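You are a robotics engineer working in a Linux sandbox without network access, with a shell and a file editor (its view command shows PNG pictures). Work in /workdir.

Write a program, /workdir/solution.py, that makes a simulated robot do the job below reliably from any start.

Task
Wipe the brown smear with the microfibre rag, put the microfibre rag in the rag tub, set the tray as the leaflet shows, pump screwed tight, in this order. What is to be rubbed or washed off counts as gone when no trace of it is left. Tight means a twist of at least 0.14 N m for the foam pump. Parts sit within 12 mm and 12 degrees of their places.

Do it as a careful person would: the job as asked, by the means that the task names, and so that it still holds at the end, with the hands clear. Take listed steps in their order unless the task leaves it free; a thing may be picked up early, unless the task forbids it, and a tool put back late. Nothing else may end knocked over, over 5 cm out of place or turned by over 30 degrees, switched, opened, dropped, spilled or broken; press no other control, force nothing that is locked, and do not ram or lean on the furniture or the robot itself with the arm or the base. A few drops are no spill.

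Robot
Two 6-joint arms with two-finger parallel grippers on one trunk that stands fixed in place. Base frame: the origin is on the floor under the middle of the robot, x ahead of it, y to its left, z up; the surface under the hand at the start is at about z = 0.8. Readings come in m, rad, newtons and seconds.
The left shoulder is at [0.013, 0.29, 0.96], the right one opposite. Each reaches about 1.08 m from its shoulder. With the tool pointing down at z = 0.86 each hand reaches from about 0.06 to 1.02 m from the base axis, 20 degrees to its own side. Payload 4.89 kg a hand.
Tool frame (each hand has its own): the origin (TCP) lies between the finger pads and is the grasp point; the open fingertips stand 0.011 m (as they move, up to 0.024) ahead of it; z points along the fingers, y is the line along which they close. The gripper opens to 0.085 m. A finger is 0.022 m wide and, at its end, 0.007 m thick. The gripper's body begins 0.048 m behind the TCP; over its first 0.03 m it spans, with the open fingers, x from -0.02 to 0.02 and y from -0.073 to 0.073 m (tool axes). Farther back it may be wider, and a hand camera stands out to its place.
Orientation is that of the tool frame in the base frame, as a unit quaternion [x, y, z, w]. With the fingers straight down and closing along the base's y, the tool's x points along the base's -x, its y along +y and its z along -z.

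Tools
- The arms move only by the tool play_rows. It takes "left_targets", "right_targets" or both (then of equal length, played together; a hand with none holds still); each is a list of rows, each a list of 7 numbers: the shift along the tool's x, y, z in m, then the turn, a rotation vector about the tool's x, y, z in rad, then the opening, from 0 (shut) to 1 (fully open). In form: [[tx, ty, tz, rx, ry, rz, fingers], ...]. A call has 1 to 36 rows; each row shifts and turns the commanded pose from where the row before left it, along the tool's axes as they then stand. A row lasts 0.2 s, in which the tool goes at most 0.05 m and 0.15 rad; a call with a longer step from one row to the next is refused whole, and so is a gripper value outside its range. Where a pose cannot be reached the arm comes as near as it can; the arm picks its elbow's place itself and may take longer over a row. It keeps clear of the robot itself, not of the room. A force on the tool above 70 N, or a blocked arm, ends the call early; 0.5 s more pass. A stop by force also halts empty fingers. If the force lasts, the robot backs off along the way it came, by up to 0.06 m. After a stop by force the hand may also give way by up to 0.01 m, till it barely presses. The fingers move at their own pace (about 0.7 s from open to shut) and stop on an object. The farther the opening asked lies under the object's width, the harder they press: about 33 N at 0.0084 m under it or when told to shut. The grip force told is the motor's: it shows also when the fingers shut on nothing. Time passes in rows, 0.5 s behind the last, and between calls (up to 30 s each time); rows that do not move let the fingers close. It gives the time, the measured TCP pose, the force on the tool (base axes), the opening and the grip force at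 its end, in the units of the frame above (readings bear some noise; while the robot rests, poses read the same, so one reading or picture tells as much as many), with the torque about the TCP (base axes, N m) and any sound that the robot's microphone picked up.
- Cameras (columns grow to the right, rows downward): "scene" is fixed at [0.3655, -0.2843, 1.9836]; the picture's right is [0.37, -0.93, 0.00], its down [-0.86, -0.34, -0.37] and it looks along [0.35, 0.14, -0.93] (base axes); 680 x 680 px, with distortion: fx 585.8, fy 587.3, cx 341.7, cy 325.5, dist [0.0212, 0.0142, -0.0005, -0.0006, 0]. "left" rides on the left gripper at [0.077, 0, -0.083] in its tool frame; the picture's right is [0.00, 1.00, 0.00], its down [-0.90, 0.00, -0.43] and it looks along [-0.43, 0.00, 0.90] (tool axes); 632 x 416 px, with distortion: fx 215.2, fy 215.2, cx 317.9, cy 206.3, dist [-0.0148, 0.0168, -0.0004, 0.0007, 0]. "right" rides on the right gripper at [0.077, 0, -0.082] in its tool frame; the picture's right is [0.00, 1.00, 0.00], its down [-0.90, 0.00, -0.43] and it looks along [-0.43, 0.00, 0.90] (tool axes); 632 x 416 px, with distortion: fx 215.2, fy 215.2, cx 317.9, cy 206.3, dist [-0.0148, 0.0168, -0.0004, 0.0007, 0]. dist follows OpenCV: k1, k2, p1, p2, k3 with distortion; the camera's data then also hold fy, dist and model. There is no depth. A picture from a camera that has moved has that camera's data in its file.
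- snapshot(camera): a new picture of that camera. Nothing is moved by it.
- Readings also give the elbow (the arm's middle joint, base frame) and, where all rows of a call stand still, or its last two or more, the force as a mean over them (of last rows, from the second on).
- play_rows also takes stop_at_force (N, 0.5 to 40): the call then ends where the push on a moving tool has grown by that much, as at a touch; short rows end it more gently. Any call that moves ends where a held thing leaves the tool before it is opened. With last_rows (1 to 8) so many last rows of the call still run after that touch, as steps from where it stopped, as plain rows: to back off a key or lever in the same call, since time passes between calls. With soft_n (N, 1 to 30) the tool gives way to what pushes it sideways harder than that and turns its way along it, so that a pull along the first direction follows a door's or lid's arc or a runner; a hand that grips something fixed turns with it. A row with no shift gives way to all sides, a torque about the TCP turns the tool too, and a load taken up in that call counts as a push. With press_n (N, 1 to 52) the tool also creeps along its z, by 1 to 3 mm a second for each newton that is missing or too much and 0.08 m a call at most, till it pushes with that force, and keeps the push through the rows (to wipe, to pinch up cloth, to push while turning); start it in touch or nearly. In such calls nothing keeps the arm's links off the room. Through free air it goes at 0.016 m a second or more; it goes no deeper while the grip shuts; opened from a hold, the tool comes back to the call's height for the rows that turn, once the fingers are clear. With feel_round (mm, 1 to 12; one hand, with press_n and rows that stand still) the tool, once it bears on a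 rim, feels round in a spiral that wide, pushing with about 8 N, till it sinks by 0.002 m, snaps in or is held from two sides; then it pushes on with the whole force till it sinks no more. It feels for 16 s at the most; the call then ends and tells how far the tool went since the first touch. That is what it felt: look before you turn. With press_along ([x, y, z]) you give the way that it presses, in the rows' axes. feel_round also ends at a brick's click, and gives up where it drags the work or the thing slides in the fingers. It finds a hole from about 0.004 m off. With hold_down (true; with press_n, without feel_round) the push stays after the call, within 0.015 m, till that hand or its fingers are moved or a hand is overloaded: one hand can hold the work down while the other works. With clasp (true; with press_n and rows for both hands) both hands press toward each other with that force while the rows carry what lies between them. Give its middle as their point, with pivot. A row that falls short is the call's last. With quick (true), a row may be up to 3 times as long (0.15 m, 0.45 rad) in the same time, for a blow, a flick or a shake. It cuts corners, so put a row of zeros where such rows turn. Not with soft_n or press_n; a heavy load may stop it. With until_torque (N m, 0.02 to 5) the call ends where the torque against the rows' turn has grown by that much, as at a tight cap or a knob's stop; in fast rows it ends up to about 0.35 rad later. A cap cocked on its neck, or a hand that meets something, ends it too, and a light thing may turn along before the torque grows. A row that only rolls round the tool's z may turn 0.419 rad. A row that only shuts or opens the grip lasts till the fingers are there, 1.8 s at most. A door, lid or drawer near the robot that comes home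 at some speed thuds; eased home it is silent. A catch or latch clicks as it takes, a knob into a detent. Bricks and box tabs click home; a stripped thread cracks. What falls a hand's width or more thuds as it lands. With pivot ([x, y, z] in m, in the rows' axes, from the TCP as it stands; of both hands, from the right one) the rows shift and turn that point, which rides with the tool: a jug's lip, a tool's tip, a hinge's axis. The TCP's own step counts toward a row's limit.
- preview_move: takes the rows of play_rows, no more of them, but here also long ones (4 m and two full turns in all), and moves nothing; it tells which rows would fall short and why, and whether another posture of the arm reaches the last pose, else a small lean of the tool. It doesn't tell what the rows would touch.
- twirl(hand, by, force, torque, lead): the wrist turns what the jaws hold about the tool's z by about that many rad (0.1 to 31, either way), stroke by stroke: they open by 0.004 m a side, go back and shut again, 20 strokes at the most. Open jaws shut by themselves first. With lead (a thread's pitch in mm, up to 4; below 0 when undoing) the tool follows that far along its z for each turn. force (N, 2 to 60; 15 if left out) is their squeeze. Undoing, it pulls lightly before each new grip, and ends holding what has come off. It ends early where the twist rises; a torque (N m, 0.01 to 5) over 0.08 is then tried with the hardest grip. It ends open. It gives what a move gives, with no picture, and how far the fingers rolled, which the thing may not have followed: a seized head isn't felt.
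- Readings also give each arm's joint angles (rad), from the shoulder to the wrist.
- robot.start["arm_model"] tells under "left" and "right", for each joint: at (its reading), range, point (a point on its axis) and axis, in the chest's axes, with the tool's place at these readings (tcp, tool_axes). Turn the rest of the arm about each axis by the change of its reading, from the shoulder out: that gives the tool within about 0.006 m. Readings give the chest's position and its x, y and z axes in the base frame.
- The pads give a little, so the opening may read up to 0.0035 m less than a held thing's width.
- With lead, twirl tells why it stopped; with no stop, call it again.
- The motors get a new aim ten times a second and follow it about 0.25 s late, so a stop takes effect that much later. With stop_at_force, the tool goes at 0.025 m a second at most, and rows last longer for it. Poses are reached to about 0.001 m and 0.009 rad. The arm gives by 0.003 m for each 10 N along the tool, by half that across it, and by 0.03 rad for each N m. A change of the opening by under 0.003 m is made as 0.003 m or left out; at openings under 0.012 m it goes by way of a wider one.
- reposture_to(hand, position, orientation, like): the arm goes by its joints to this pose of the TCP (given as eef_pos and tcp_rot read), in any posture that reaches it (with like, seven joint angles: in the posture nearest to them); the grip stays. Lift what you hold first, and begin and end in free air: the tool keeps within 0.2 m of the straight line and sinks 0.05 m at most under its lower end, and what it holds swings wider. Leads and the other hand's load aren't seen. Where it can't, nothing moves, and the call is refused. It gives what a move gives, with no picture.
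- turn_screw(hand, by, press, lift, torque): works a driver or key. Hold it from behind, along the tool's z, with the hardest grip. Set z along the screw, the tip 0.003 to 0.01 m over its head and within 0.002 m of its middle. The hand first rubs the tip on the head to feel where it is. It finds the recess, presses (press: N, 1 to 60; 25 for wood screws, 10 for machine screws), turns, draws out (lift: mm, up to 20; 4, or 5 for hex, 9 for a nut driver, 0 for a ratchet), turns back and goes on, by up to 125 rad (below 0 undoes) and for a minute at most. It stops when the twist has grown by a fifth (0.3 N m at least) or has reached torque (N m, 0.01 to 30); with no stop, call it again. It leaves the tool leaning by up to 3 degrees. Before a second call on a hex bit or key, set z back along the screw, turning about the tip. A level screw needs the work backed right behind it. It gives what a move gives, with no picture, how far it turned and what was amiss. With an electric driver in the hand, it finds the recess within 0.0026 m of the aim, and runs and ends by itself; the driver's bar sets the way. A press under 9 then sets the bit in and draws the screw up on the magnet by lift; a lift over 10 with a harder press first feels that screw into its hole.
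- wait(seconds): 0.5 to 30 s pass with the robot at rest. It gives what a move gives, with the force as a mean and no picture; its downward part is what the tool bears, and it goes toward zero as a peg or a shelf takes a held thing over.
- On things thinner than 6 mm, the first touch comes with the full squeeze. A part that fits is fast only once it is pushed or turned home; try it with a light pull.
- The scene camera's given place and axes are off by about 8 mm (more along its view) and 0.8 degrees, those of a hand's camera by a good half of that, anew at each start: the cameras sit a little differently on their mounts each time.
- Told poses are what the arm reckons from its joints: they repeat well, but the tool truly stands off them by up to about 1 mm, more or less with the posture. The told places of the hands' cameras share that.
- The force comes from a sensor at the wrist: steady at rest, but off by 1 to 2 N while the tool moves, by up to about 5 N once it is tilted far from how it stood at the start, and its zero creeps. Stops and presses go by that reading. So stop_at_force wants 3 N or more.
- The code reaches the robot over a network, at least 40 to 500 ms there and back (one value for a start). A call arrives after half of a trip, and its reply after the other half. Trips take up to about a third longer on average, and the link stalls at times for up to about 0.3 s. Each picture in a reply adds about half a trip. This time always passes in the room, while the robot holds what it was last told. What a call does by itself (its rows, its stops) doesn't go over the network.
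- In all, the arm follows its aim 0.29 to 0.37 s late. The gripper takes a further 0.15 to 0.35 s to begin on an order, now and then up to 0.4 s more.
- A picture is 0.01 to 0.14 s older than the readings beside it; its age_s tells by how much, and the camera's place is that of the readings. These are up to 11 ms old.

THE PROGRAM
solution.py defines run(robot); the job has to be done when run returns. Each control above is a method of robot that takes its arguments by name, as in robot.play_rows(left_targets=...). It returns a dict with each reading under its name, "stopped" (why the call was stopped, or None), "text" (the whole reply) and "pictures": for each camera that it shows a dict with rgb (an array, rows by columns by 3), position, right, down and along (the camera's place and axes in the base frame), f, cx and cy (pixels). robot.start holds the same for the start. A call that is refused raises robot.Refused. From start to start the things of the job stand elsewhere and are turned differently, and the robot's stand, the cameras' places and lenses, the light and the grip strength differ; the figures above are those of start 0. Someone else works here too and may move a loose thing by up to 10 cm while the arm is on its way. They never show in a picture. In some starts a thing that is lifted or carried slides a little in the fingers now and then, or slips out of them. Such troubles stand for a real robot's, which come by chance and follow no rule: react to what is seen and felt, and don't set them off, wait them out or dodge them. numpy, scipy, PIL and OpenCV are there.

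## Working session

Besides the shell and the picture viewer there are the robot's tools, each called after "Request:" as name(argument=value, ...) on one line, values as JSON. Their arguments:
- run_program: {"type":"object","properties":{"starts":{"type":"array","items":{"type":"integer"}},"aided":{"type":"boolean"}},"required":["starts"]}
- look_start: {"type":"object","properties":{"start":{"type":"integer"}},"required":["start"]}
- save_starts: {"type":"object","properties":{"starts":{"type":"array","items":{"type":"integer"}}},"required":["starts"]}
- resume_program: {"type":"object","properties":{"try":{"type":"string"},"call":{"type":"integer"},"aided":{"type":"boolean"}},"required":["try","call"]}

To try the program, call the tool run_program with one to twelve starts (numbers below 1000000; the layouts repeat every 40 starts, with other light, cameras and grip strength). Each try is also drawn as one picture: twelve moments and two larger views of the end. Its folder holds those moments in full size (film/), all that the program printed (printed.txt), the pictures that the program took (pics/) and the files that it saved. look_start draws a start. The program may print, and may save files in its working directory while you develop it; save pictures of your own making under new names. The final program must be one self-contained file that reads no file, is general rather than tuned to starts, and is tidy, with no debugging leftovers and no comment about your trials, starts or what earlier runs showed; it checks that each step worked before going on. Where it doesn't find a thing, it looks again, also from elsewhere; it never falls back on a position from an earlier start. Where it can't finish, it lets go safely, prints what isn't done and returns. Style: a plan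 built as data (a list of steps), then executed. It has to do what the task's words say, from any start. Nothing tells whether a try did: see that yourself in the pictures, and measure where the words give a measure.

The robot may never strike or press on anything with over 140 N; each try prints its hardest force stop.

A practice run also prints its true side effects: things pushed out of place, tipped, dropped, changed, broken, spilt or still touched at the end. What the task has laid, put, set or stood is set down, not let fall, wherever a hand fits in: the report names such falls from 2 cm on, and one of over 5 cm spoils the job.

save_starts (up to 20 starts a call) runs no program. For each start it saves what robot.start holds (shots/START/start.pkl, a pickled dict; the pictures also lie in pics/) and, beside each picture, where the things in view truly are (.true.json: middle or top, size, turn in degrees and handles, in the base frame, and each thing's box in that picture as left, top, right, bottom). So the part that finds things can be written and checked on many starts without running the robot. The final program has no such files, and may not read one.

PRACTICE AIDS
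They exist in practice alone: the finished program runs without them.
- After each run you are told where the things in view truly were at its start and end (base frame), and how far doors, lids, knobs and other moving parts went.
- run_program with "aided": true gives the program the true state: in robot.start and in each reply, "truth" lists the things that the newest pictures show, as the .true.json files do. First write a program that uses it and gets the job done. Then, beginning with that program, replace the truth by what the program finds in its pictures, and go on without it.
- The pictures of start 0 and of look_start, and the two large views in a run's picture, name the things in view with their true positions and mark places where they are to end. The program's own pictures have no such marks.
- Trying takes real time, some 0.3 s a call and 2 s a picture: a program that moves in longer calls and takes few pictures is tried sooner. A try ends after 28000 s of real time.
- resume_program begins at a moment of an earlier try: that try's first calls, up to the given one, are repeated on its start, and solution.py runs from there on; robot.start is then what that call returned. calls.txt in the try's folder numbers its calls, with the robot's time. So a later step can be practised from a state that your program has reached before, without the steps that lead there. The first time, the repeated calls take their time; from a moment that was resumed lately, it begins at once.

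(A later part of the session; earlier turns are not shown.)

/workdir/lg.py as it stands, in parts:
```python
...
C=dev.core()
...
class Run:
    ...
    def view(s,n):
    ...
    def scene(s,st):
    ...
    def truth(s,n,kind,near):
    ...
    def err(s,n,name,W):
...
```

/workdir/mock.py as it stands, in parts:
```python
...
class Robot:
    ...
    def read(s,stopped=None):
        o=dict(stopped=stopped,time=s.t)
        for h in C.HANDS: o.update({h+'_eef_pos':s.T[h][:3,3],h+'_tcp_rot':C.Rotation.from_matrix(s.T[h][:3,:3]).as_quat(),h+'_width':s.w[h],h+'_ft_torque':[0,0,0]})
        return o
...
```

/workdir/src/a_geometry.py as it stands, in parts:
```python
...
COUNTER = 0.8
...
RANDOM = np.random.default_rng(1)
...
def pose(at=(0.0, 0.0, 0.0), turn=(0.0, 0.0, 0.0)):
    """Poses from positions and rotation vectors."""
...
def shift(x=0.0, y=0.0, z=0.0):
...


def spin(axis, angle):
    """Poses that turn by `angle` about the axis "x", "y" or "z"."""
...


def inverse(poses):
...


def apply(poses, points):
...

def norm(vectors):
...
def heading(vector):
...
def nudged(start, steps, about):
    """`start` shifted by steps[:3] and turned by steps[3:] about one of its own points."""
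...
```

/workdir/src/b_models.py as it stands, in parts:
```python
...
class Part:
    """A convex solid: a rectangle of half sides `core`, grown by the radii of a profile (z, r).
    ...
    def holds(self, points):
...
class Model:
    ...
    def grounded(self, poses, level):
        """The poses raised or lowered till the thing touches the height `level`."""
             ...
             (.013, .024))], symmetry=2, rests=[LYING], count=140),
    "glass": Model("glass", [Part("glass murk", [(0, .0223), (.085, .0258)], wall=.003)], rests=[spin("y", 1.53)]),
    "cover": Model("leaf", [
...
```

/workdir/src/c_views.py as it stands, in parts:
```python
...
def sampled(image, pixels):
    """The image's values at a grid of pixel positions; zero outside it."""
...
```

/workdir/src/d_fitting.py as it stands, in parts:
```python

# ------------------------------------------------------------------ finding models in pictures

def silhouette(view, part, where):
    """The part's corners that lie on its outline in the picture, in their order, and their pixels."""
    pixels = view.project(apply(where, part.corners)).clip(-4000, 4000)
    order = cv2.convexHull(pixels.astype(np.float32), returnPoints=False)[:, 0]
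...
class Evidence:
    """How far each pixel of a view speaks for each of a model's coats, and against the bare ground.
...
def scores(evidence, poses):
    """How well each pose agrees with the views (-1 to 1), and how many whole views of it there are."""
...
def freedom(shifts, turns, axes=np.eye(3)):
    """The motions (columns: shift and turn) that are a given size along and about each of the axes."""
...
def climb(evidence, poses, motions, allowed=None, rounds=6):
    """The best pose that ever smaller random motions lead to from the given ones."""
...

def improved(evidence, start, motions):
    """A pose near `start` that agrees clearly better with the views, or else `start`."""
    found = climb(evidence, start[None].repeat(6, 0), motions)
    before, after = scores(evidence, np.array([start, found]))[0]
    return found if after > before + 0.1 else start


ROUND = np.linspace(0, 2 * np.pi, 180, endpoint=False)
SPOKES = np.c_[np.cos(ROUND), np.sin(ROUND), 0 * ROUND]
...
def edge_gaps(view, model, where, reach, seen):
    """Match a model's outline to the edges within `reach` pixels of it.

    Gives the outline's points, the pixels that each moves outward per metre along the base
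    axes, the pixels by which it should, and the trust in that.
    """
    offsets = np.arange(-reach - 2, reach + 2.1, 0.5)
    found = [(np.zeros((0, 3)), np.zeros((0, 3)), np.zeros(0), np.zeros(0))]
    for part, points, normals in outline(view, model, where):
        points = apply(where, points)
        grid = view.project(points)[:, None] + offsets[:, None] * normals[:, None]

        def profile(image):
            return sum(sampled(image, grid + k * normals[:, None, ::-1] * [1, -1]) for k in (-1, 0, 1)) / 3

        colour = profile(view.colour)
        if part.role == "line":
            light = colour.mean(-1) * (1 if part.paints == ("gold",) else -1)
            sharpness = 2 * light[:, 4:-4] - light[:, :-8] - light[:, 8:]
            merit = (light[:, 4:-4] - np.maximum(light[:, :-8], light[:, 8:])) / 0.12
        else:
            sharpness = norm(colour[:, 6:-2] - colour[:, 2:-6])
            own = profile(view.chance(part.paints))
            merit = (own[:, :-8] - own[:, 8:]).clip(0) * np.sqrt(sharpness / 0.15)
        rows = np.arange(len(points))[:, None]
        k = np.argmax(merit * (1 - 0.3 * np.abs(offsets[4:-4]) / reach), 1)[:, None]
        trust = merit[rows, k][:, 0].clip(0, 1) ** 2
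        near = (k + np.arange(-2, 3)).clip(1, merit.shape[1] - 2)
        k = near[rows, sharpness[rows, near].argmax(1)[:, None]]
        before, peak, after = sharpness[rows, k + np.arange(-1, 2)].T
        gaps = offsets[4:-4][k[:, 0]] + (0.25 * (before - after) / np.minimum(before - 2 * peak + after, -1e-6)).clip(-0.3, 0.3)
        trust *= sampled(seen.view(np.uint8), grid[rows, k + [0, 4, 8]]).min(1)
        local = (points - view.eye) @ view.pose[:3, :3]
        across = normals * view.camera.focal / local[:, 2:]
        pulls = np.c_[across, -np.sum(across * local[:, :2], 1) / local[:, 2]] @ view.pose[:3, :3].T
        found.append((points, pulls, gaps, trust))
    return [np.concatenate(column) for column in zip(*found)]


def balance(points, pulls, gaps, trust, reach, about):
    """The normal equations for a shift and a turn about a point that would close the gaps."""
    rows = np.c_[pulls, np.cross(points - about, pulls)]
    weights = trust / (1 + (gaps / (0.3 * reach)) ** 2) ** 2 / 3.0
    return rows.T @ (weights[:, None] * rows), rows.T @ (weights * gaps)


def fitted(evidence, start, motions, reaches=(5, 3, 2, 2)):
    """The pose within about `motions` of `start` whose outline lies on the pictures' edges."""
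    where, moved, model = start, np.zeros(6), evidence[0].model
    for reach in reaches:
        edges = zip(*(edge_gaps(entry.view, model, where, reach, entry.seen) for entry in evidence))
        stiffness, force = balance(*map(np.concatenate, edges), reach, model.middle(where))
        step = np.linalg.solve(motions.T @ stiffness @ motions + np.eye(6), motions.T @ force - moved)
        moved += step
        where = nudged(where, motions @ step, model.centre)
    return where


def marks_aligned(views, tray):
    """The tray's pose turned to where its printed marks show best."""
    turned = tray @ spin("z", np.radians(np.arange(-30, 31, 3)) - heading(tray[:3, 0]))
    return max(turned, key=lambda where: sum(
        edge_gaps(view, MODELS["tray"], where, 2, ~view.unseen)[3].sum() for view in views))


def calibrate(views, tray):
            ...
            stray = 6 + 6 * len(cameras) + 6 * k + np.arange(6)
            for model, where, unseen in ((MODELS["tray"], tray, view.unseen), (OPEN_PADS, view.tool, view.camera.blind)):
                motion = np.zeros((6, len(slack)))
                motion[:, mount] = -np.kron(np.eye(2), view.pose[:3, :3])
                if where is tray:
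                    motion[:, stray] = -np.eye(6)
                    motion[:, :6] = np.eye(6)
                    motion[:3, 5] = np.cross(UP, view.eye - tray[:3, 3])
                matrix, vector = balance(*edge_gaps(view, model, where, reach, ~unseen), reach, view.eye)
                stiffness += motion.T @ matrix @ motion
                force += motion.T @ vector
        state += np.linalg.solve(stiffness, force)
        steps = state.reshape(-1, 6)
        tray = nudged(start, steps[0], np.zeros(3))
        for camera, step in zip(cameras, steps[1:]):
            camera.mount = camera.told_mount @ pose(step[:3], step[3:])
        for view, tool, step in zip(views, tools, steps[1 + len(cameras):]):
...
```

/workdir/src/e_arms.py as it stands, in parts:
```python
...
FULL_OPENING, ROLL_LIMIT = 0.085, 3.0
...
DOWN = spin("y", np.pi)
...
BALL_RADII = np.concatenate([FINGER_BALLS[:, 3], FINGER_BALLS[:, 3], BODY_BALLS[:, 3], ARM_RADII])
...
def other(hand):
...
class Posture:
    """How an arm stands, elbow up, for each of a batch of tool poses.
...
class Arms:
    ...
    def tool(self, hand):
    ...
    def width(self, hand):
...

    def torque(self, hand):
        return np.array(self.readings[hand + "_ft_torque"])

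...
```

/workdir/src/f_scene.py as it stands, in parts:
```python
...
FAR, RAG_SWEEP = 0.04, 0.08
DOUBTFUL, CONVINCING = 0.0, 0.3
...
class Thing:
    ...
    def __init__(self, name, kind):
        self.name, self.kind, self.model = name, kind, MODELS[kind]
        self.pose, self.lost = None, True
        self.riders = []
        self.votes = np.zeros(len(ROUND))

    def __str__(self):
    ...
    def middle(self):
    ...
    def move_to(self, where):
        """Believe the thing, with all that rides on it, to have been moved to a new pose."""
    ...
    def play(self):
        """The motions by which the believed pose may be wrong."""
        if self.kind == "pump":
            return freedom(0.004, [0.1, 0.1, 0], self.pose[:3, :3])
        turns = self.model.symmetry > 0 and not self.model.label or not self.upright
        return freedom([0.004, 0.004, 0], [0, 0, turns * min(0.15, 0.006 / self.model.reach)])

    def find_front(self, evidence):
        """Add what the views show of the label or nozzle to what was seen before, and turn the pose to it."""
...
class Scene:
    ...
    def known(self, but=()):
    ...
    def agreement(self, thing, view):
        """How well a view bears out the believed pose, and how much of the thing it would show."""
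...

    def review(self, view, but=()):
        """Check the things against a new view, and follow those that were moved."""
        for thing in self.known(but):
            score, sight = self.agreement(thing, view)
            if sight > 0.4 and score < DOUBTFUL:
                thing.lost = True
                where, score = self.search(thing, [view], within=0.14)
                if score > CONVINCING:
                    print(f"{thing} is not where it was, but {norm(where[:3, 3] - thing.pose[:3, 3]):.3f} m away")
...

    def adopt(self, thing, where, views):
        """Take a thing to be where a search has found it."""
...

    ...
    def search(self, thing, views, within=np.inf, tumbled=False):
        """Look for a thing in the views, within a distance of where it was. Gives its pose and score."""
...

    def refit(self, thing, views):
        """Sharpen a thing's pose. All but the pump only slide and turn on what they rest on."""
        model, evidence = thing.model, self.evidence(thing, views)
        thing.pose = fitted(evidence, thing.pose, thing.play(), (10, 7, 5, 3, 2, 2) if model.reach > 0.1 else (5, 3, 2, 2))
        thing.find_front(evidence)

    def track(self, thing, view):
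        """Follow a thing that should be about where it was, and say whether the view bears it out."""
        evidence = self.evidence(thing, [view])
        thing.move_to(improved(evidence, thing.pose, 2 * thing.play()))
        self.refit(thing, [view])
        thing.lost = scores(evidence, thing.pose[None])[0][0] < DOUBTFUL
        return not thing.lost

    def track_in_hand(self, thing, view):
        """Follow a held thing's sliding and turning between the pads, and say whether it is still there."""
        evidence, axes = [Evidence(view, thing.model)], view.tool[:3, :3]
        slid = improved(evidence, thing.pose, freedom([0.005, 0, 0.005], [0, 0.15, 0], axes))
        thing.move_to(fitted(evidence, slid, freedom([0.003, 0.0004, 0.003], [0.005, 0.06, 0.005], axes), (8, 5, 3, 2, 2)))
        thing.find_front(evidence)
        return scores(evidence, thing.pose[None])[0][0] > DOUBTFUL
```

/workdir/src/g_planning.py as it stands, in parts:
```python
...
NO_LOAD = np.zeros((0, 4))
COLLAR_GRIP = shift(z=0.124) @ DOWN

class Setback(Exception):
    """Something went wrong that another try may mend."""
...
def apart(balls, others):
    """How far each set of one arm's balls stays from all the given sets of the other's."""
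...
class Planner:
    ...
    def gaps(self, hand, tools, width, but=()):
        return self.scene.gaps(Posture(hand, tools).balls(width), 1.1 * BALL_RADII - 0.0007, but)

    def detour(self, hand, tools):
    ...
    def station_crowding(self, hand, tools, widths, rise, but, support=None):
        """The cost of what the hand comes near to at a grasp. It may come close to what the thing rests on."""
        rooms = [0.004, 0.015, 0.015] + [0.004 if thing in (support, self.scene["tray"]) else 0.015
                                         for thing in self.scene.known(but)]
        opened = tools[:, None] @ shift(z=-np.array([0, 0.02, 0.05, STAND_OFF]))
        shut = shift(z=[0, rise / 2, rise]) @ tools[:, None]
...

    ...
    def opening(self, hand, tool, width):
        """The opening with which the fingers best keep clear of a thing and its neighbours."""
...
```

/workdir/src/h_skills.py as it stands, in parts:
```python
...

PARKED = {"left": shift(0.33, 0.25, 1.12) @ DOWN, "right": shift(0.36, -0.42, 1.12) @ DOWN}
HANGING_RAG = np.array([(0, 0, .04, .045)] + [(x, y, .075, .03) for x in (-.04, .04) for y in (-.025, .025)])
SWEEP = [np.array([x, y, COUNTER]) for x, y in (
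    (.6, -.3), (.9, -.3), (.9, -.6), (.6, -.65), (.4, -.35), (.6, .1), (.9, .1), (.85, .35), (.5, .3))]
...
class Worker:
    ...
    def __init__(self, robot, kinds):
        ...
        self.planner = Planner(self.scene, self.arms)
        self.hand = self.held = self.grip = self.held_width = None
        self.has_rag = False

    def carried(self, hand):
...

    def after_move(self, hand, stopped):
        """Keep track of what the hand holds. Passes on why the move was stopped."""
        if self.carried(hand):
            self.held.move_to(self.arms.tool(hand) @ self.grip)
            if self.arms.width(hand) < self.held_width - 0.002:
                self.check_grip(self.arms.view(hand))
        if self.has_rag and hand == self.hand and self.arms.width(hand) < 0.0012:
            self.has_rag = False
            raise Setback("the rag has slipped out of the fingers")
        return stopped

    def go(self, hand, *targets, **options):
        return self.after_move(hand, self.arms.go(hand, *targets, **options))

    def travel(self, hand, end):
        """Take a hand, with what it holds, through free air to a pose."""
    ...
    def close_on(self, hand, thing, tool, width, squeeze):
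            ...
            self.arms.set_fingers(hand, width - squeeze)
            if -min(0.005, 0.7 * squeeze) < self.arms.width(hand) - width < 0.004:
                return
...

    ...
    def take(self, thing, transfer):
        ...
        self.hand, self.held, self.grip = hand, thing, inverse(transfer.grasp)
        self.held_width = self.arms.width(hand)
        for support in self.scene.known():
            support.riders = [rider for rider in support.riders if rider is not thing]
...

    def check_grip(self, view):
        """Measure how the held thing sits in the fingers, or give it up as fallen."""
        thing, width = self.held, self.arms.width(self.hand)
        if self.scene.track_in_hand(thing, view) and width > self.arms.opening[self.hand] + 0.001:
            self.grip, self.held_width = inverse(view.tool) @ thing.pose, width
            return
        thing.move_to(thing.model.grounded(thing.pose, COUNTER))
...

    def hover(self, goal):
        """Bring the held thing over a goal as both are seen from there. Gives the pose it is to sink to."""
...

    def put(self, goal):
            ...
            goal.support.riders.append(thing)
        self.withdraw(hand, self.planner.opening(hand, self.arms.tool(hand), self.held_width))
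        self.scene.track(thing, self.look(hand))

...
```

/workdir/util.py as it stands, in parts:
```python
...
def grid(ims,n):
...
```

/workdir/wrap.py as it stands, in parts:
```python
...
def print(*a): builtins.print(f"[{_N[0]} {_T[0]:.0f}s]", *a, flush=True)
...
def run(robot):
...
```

View /workdir/v/a.png

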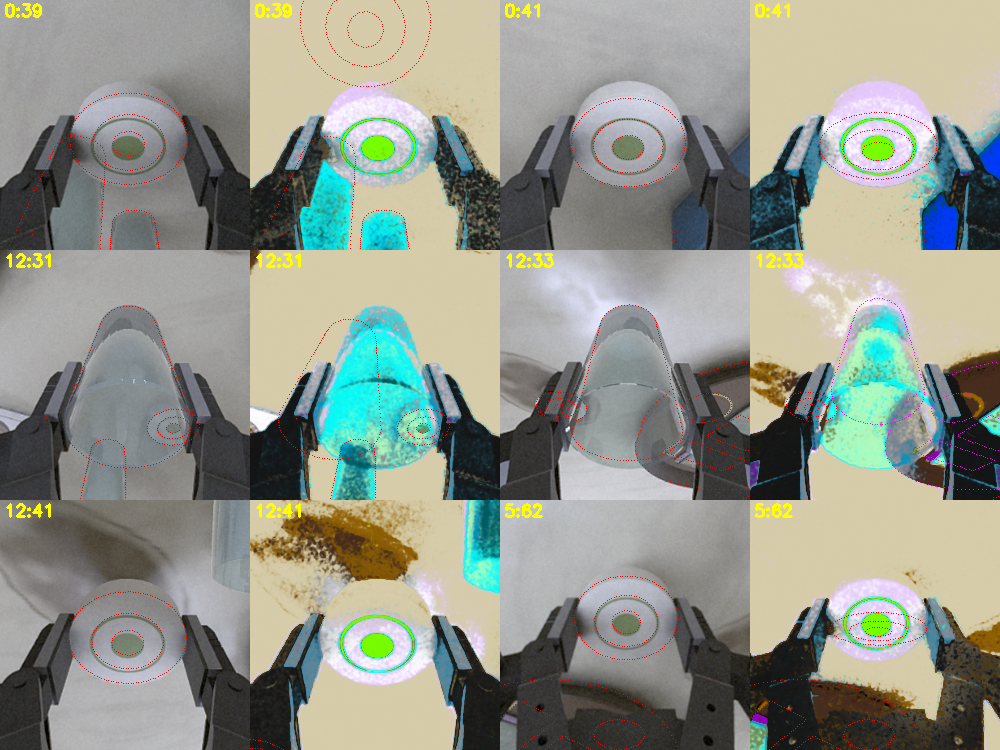

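```bash
cd /workdir && python - <<'E'
p='src/d_fitting.py'; s=open(p).read()
i=s.index('def improved('); j=s.index('ROUND = np.linspace'); s=s[:i]+s[j:]
s=s.replace('''    Gives the outline's points, the pixels that each moves outward per metre along the base
    axes, the pixels by which it should, and the trust in that.
''','''    Gives the outline's seen points, the pixels that each moves outward per metre along the
    base axes, the pixels by which it should, the trust in that, and the edge's contrast.
''')
s=s.replace("found = [(np.zeros((0, 3)), np.zeros((0, 3)), np.zeros(0), np.zeros(0))]","found = [(np.zeros((0, 3)), np.zeros((0, 3)), np.zeros(0), np.zeros(0), np.zeros(0))]")
s=s.replace("merit = (own[:, :-8] - own[:, 8:]).clip(0) * np.sqrt(sharpness / 0.15)","merit = (0.25 + 0.75 * (own[:, :-8] - own[:, 8:])).clip(0) * np.sqrt(sharpness / 0.15)")
s=s.replace("        trust *= sampled(seen.view(np.uint8), grid[rows, k + [0, 4, 8]]).min(1)\n","        keep = sampled(seen.view(np.uint8), grid[rows, k + [0, 4, 8]]).min(1) > 0\n")
s=s.replace("        found.append((points, pulls, gaps, trust))","        found.append([column[keep] for column in (points, pulls, gaps, trust, peak)])")
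s=s.replace("def balance(points, pulls, gaps, trust, reach, about):","def balance(edges, reach, about):")
s=s.replace('''    rows = np.c_[pulls, np.cross(points - about, pulls)]''','''    points, pulls, gaps, trust, _ = edges
    rows = np.c_[pulls, np.cross(points - about, pulls)]''')
s=s.replace("balance(*map(np.concatenate, edges), reach,","balance(map(np.concatenate, edges), reach,")
s=s.replace("balance(*edge_gaps(view, model, where, reach, ~unseen), reach, view.eye)","balance(edge_gaps(view, model, where, reach, ~unseen), reach, view.eye)")
s=s.replace('''def marks_aligned(''','''def backing(evidence, where):
    """The share of the model's seen outline that lies on edges of the pictures."""
    edges = zip(*(edge_gaps(entry.view, entry.model, where, 4, entry.seen) for entry in evidence))
    _, _, gaps, _, contrast = map(np.concatenate, edges)
    return np.sum((1.8 - np.abs(gaps)).clip(0, 1) * (contrast / 0.08).clip(0, 1)) / (len(gaps) + 5)


def best_fit(evidence, starts, motions, reaches):
    """The best backed of the fits from several poses, and its backing. The first pose is favoured."""
    fits = []
    for start in starts:
        where = fitted(evidence, start, motions, reaches)
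        fits.append((where, backing(evidence, where)))
        if fits[-1][1] > WELL_BACKED:
            break
    return max(fits, key=lambda fit: fit[1] + 0.12 * (fit is fits[0]))


def marks_aligned(''')
s=s.replace('''# ------------------------------------------------------------------ finding models in pictures
''','''# ------------------------------------------------------------------ finding models in pictures

WELL_BACKED, UNBACKED = 0.6, 0.3

''')
open(p,'w').write(s)

p='src/f_scene.py'; s=open(p).read()
i=s.index('    def review('); j=s.index('    def adopt(')
s=s[:i]+'''    def review(self, view, but=()):
        """Check the things against a new view, and follow those that were moved."""
        for thing in self.known(but):
            score, sight = self.agreement(thing, view)
            if sight > 0.4 and (thing.lost or score < DOUBTFUL and backing(self.evidence(thing, [view]), thing.pose) < UNBACKED):
                self.track(thing, view)

'''+s[j:]
i=s.index('    def refit(')
s=s[:i]+'''    def refit(self, thing, views):
        evidence = self.evidence(thing, views)
        thing.pose = fitted(evidence, thing.pose, thing.play(), thing.reaches)
        thing.find_front(evidence)

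    def track(self, thing, view):
        """Follow a thing that should be about where it was, and say whether the view shows it."""
        evidence, start = self.evidence(thing, [view]), thing.pose

        def starts():
            yield start
            yield climb(evidence, start[None].repeat(6, 0), 2 * thing.play())
            where, score = self.search(thing, [view], within=0.14)
            if score > CONVINCING:
                yield marks_aligned([view], where) if thing.name == "tray" else where

        where, backed = best_fit(evidence, starts(), thing.play(), thing.reaches)
        thing.lost = backed < UNBACKED
        if not thing.lost:
            moved = norm(thing.model.middle(where) - thing.middle)
            if moved > 0.012:
                print(f"{thing} is {moved:.3f} m from where it was")
                thing.move_to(where)
                thing.votes = np.zeros(len(ROUND))
            thing.pose = where
            thing.find_front(evidence)
        return not thing.lost

    def track_in_hand(self, thing, view):
        """Follow a held thing's sliding and turning between the pads."""
        evidence, axes = [Evidence(view, thing.model)], view.tool[:3, :3]
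        slides = RANDOM.normal(size=(40, 6)) @ freedom([0.006, 0, 0.006], [0, 0.15, 0], axes).T
        slides *= np.linspace(0, 1.5, len(slides))[:, None]
        starts = nudged(thing.pose, slides, apply(inverse(thing.pose), view.tool[None, :3, 3])[0])
        where, backed = best_fit(evidence, starts, freedom([0.002, 0.0004, 0.002], [0.005, 0.03, 0.005], axes), (6, 4, 3, 2))
        if backed > UNBACKED:
            thing.move_to(where)
            thing.find_front(evidence)
'''
s=s.replace('''        self.riders = []
''','''        self.riders = []
        self.reaches = (10, 7, 5, 3, 2, 2) if self.model.reach > 0.1 else (5, 3, 2, 2)
''',1)
s=s.replace('"""The motions by which the believed pose may be wrong."""','"""The motions by which the believed pose may be wrong. All but the pump only slide and turn where they rest."""')
open(p,'w').write(s)

p='src/b_models.py'; s=open(p).read()
s=s.replace('Part("glass murk", [(0, .0223)','Part("glass murk tube", [(0, .0223)')
open(p,'w').write(s)

p='src/h_skills.py'; s=open(p).read()
i=s.index('    def after_move('); j=s.index('    def go(')
s=s[:i]+'''    def after_move(self, hand, stopped):
        """Keep track of what the hand holds. Passes on why the move was stopped."""
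        if self.carried(hand):
            thing = self.held
            thing.move_to(self.arms.tool(hand) @ self.grip)
            if not self.arms.grips(hand):
                thing.move_to(thing.model.grounded(thing.pose, COUNTER))
                thing.lost, self.held = True, None
                raise Setback(f"{thing} has slipped out of the fingers")
        if self.has_rag and hand == self.hand and self.arms.width(hand) < 0.0012:
            self.has_rag = False
            raise Setback("the rag has slipped out of the fingers")
        return stopped

'''+s[j:]
i=s.index('    def check_grip('); j=s.index('    def hover(')
s=s[:i]+'''    def check_grip(self, view):
        """Measure how the held thing sits in the fingers."""
        self.scene.track_in_hand(self.held, view)
        self.grip = inverse(view.tool) @ self.held.pose

'''+s[j:]
s=s.replace("        self.held_width = self.arms.width(hand)\n","")
s=s.replace("self.hand = self.held = self.grip = self.held_width = None","self.hand = self.held = self.grip = None")
s=s.replace("self.planner.opening(hand, self.arms.tool(hand), self.held_width)","self.planner.opening(hand, self.arms.tool(hand), self.arms.width(hand))")
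s=s.replace("if -min(0.005, 0.7 * squeeze) < self.arms.width(hand) - width < 0.004:","if self.arms.grips(hand) and abs(self.arms.width(hand) - width) < 0.005:")
open(p,'w').write(s)

p='src/e_arms.py'; s=open(p).read()
s=s.replace('''    def torque(self, hand):''','''    def grips(self, hand):
        """Whether something keeps the fingers from the opening that they were asked for."""
        return self.readings[hand + "_grasp_force"] > 1.5 and self.width(hand) > self.opening[hand] + 0.0005

    def torque(self, hand):''')
open(p,'w').write(s)

p='src/g_planning.py'; s=open(p).read()
s=s.replace('''        return self.scene.gaps(Posture(hand, tools).balls(width), 1.1 * BALL_RADII - 0.0007, but)
''','''        """How far the arm would stay from the counter, the walls, each thing and, last, the other arm when parked."""
        balls = Posture(hand, tools).balls(width)
        return np.concatenate([self.scene.gaps(balls, 1.1 * BALL_RADII - 0.0007, but),
                               (apart(balls, PARKED_BALLS[other(hand)])[..., None] / 3 - 0.008).clip(max=FAR)], -1)
''')
s=s.replace('''        rooms = [0.004, 0.015, 0.015] + [0.004 if thing in (support, self.scene["tray"]) else 0.015
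                                         for thing in self.scene.known(but)]
''','''        rooms = [0.004, 0.015, 0.015, *(0.004 if thing in (support, self.scene["tray"]) else 0.015
                                        for thing in self.scene.known(but)), 0.015]
''')
s=s.replace('''COLLAR_GRIP = shift''','''PARKED = {"left": shift(0.33, 0.25, 1.12) @ DOWN, "right": shift(0.36, -0.42, 1.12) @ DOWN}
PARKED_BALLS = {hand: Posture(hand, tool).balls(FULL_OPENING) for hand, tool in PARKED.items()}
COLLAR_GRIP = shift''')
open(p,'w').write(s)
p='src/h_skills.py'; s=open(p).read()
s=s.replace('''PARKED = {"left": shift(0.33, 0.25, 1.12) @ DOWN, "right": shift(0.36, -0.42, 1.12) @ DOWN}
''','')
open(p,'w').write(s)
p='mock.py'; s=open(p).read()
s=s.replace("h+'_ft_torque':[0,0,0]","h+'_ft_torque':[0,0,0],h+'_grasp_force':9")
open(p,'w').write(s)
E
cat > rt.py <<'E'
"""re-run tracking events of logs with current code: python rt.py run[,run] [names] [t = start from truth]"""
from lg import *
import time
C.print=lambda *a:None
for r in sys.argv[1].split(','):
    R=Run(r); out=[]
    for e in R.ev:
        if e['what'] not in('track','track_in_hand') or (len(sys.argv)>2 and sys.argv[2]!='all' and not any(o in e['thing'] for o in sys.argv[2].split(','))): continue
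        sc=R.scene(e['state']); t=sc[e['thing']]; v=R.view(e['n']); T=R.truth(e['n'],t.kind,t.pose)
        if len(sys.argv)>3 and T is not None:
            t.pose=T if e['what']!='track' or t.kind=='pump' else C.shift(*T[:2,3],t.pose[2,3])@C.spin('z',C.heading(T[:3,0]))
        a=R.err(e['n'],t.name,t.pose); t0=time.time(); getattr(sc,e['what'])(t,v); t0=time.time()-t0
        ev=sc.evidence(t,[v]) if e['what']=='track' else [C.Evidence(v,t.model)]
        print(r[9:],e['n'],e['what'][-4:],t.name[:9],'|',a,'->',R.err(e['n'],t.name,t.pose),'b%.2f s%.2f'%(C.backing(ev,t.pose),C.scores(ev,t.pose[None])[0][0]),'LOST'*bool(t.lost),'%.1fs'%t0 if t0>.3 else '')
E
python rt.py 015_start0,015_start12,015_start5,015_start3 all t
```

```text
0 26 rack right cov | 0.0,0.0,0.0 0d -> 0.3,-0.1,0.0 0d b0.96 s0.79  
0 32 rack right cov | 0.0,0.0,0.0 0d -> 0.4,-0.0,0.0 0d b0.94 s0.78  
0 34 rack right cov | 0.0,0.0,0.0 0d -> -0.0,-0.6,0.0 0d b0.96 s0.76  
0 39 hand right cov | 0.0,0.0,0.0 0d -> 0.0,0.0,0.7 0d b0.86 s0.54  
0 41 hand right cov | 0.0,0.0,0.0 0d -> -0.1,-0.0,0.2 1d lean1/0 b0.84 s0.78  
12 26 rack left glas | 0.0,0.0,-0.5 0d -> 0.4,0.3,-0.5 0d b0.82 s0.48  
12 31 hand left glas | 0.0,0.0,0.0 0d -> -0.5,-0.1,1.0 1d b0.74 s0.52  
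12 33 hand left glas | 0.0,0.0,0.0 0d -> -2.3,-1.3,0.3 6d lean6/0 b0.64 s0.29  
12 36 rack left cove | 0.0,0.0,0.0 0d -> -0.7,0.3,0.0 0d b0.97 s0.73  
12 41 hand left cove | 0.0,0.0,0.0 0d -> 0.6,0.7,0.5 1d b0.91 s0.45  
12 43 hand left cove | 0.0,0.0,0.0 0d -> 2.6,1.4,-1.6 5d lean5/0 b0.53 s0.61  0.7s
12 48 rack left cove | 0.0,0.0,0.0 0d -> 0.8,-0.1,0.0 0d b0.97 s0.82  
12 50 rack left cove | 0.0,0.0,0.0 0d -> 0.6,-0.1,0.0 0d b0.97 s0.80  
12 55 hand left cove | 0.0,0.0,0.0 0d -> 0.1,-0.3,0.9 1d b0.91 s0.39  
12 57 hand left cove | 0.0,0.0,0.0 0d -> -0.1,-0.0,0.4 0d b0.36 s0.30  0.6s
5 25 rack right cov | 0.0,0.0,0.0 0d -> 0.2,-0.3,0.0 0d b0.93 s0.68  
5 30 hand right cov | 0.0,0.0,0.0 0d -> -0.3,-0.6,-0.2 1d b0.89 s0.46  
5 32 hand right cov | 0.0,0.0,0.0 0d -> -1.3,0.9,0.8 9d lean9/0 b0.86 s0.48  
5 37 rack right cov | 0.0,0.0,0.0 0d -> -0.5,-0.2,0.0 0d b0.97 s0.68  
5 39 rack right cov | 0.0,0.0,0.0 0d -> -0.3,-0.6,0.0 0d b0.97 s0.74  
5 44 hand right cov | 0.0,0.0,0.0 0d -> -0.4,-0.0,-0.4 0d b0.90 s0.46  
5 46 hand right cov | 0.0,0.0,0.0 0d -> -1.6,0.9,0.7 13d lean13/0 b0.94 s0.31  0.4s
5 48 hand right cov | 0.0,0.0,0.0 0d -> -0.3,-0.1,-0.2 1d b0.90 s0.61  
5 50 hand right cov | 0.0,0.0,0.0 0d -> -2.6,1.8,2.0 6d lean6/0 b0.70 s0.40  
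5 55 rack right cov | 0.0,0.0,0.0 0d -> -0.7,-0.0,0.0 0d b0.97 s0.66  
5 57 rack right cov | 0.0,0.0,0.0 0d -> -0.7,0.3,0.0 0d b0.97 s0.76  
5 62 hand right cov | 0.0,0.0,0.0 0d -> -0.5,-0.2,-0.6 1d b0.89 s0.55  
3 26 rack right cov | 0.0,0.0,0.0 0d -> -0.1,-0.4,0.0 0d b0.93 s0.39  
3 33 rack right cov | 0.0,0.0,0.0 0d -> -0.0,-0.7,0.0 0d b0.97 s0.77  
3 35 rack right cov | 0.0,0.0,0.0 0d -> 0.2,-0.2,0.0 0d b0.96 s0.81  
3 40 hand right cov | 0.0,0.0,0.0 0d -> -0.1,-0.4,0.9 1d lean1/0 b0.92 s0.78  
3 42 hand right cov | 0.0,0.0,0.0 0d -> 0.2,-0.5,1.4 1d lean1/0 b0.89 s0.35  
3 44 hand right cov | 0.0,0.0,0.0 0d -> -2.4,-2.0,-5.6 10d lean10/0 b0.54 s0.28  0.8s
3 46 hand right cov | 0.0,0.0,0.0 0d -> -2.4,-2.1,-3.3 9d lean9/0 b0.65 s0.13  0.5s
3 51 rack right cov | 0.0,0.0,0.0 0d -> -0.8,-0.1,0.0 0d b0.97 s0.29  
3 70 rack tub | 0.0,0.0,0.0 0d -> -0.6,0.4,0.0 0d b0.73 s0.30  
3 77 rack tub | 0.0,0.0,0.0 0d -> -0.4,0.6,0.0 0d b0.96 s0.54  
3 80 rack bottle | 0.0,0.0,0.5 0d -> -0.5,-0.1,0.5 0d b0.59 s0.67  0.3s
3 82 rack bottle | 0.0,0.0,0.5 0d -> 0.6,-1.3,0.5 0d b0.84 s0.59  
3 87 hand bottle | 0.0,0.0,0.0 0d -> 0.2,-0.8,0.8 1d b0.59 s0.64  
3 89 hand bottle | 0.0,0.0,0.0 0d -> 1.0,-1.3,-6.2 12d lean12/0 b0.44 s0.69  0.9s
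3 89 rack tray | 0.0,0.0,4.0 0d -> 0.9,-0.4,0.0 0d b0.91 s0.61  0.5s
3 91 hand bottle | 0.0,0.0,0.0 0d -> 1.2,-1.1,1.6 4d lean4/0 b0.37 s0.52  0.8s
3 91 rack tray | 0.0,0.0,4.0 0d -> 0.8,-0.2,0.0 0d b0.88 s0.64  0.5s
3 96 rack bottle | 0.0,0.0,0.5 0d -> 0.0,0.0,0.5 0d b0.00 s0.44 LOST 
3 98 rack bottle | 0.0,0.0,0.5 0d -> 0.6,-0.3,0.5 62d b0.76 s0.65  
3 100 rack bottle | 0.0,0.0,0.5 0d -> 0.5,-0.1,0.5 2d b0.76 s0.81  
3 102 rack bottle | 0.0,0.0,0.5 0d -> 0.4,0.1,0.5 2d b0.76 s0.80  
3 104 rack bottle | 0.0,0.0,0.5 0d -> -0.8,0.2,0.5 0d b0.68 s0.44  
3 109 hand bottle | 0.0,0.0,0.0 0d -> 0.0,-0.0,1.1 1d b0.62 s0.44  
3 111 hand bottle | 0.0,0.0,0.0 0d -> 2.0,-1.1,12.7 13d lean13/0 b0.44 s0.52  0.8s
3 111 rack tray | 0.0,0.0,4.0 0d -> 0.9,-0.4,0.0 0d b0.90 s0.66  0.5s
3 116 rack bottle | 0.0,0.0,0.5 0d -> 0.0,0.0,0.5 0d b0.00 s0.44 LOST 
3 118 rack bottle | 0.0,0.0,0.5 0d -> 0.6,-0.6,0.5 2d b0.72 s0.80  
3 120 rack bottle | 0.0,0.0,0.5 0d -> 0.3,-0.7,0.5 0d b0.75 s0.83  
3 122 rack bottle | 0.0,0.0,0.5 0d -> 0.2,-0.5,0.5 0d b0.68 s0.78  
3 124 rack bottle | 0.0,0.0,0.5 0d -> 0.8,-0.5,0.5 0d b0.75 s0.75  
3 129 hand bottle | 0.0,0.0,0.0 0d -> 0.0,-0.2,0.6 0d b0.70 s0.60  
3 131 hand bottle | 0.0,0.0,0.0 0d -> 0.3,-0.1,-0.5 1d b0.59 s0.57  
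3 131 rack tray | 0.0,0.0,4.0 0d -> 0.2,0.1,4.0 0d b0.61 s0.44  
3 133 hand bottle | 0.0,0.0,0.0 0d -> -0.1,-0.3,-0.1 1d b0.64 s0.59  
3 133 rack tray | 0.0,0.0,4.0 0d -> -0.3,-0.6,0.0 0d b0.92 s0.59  0.5s
3 138 rack bottle | 0.0,0.0,4.5 0d -> -1.5,-0.5,4.5 0d b0.76 s0.64  
3 140 rack bottle | 0.0,0.0,4.5 0d -> -0.4,-2.0,4.5 2d b0.69 s0.79  
3 142 rack pump | 0.0,0.0,0.0 0d lean93/93 -> 3.0,-0.1,-8.3 17d lean83/93 b0.76 s0.83  
3 144 rack pump | 0.0,0.0,0.0 0d lean93/93 -> -0.8,-1.5,2.1 10d lean92/93 b0.64 s0.69  
```

```bash
cd /workdir && ls && wc -l src/*
```

```text
__pycache__
base.py
cal.pkl
cal2.pkl
col.pkl
crop.py
dev.py
dev2.py
fixed.pkl
kin.py
lg.py
m0.txt
m1.txt
mk.py
mock.py
mont.py
pics
rt.py
runs
shape.py
shots
show.py
solution.py
src
src_old
start0
t1.py
t2.py
t3.py
t4.py
t5.py
t6.py
t7.py
t8.py
t9.py
truth.py
util.py
v
wrap.py
    91 src/a_geometry.py
   193 src/b_models.py
   148 src/c_views.py
   281 src/d_fitting.py
   141 src/e_arms.py
   241 src/f_scene.py
   287 src/g_planning.py
   218 src/h_skills.py
   388 src/i_job.py
  1988 total
```

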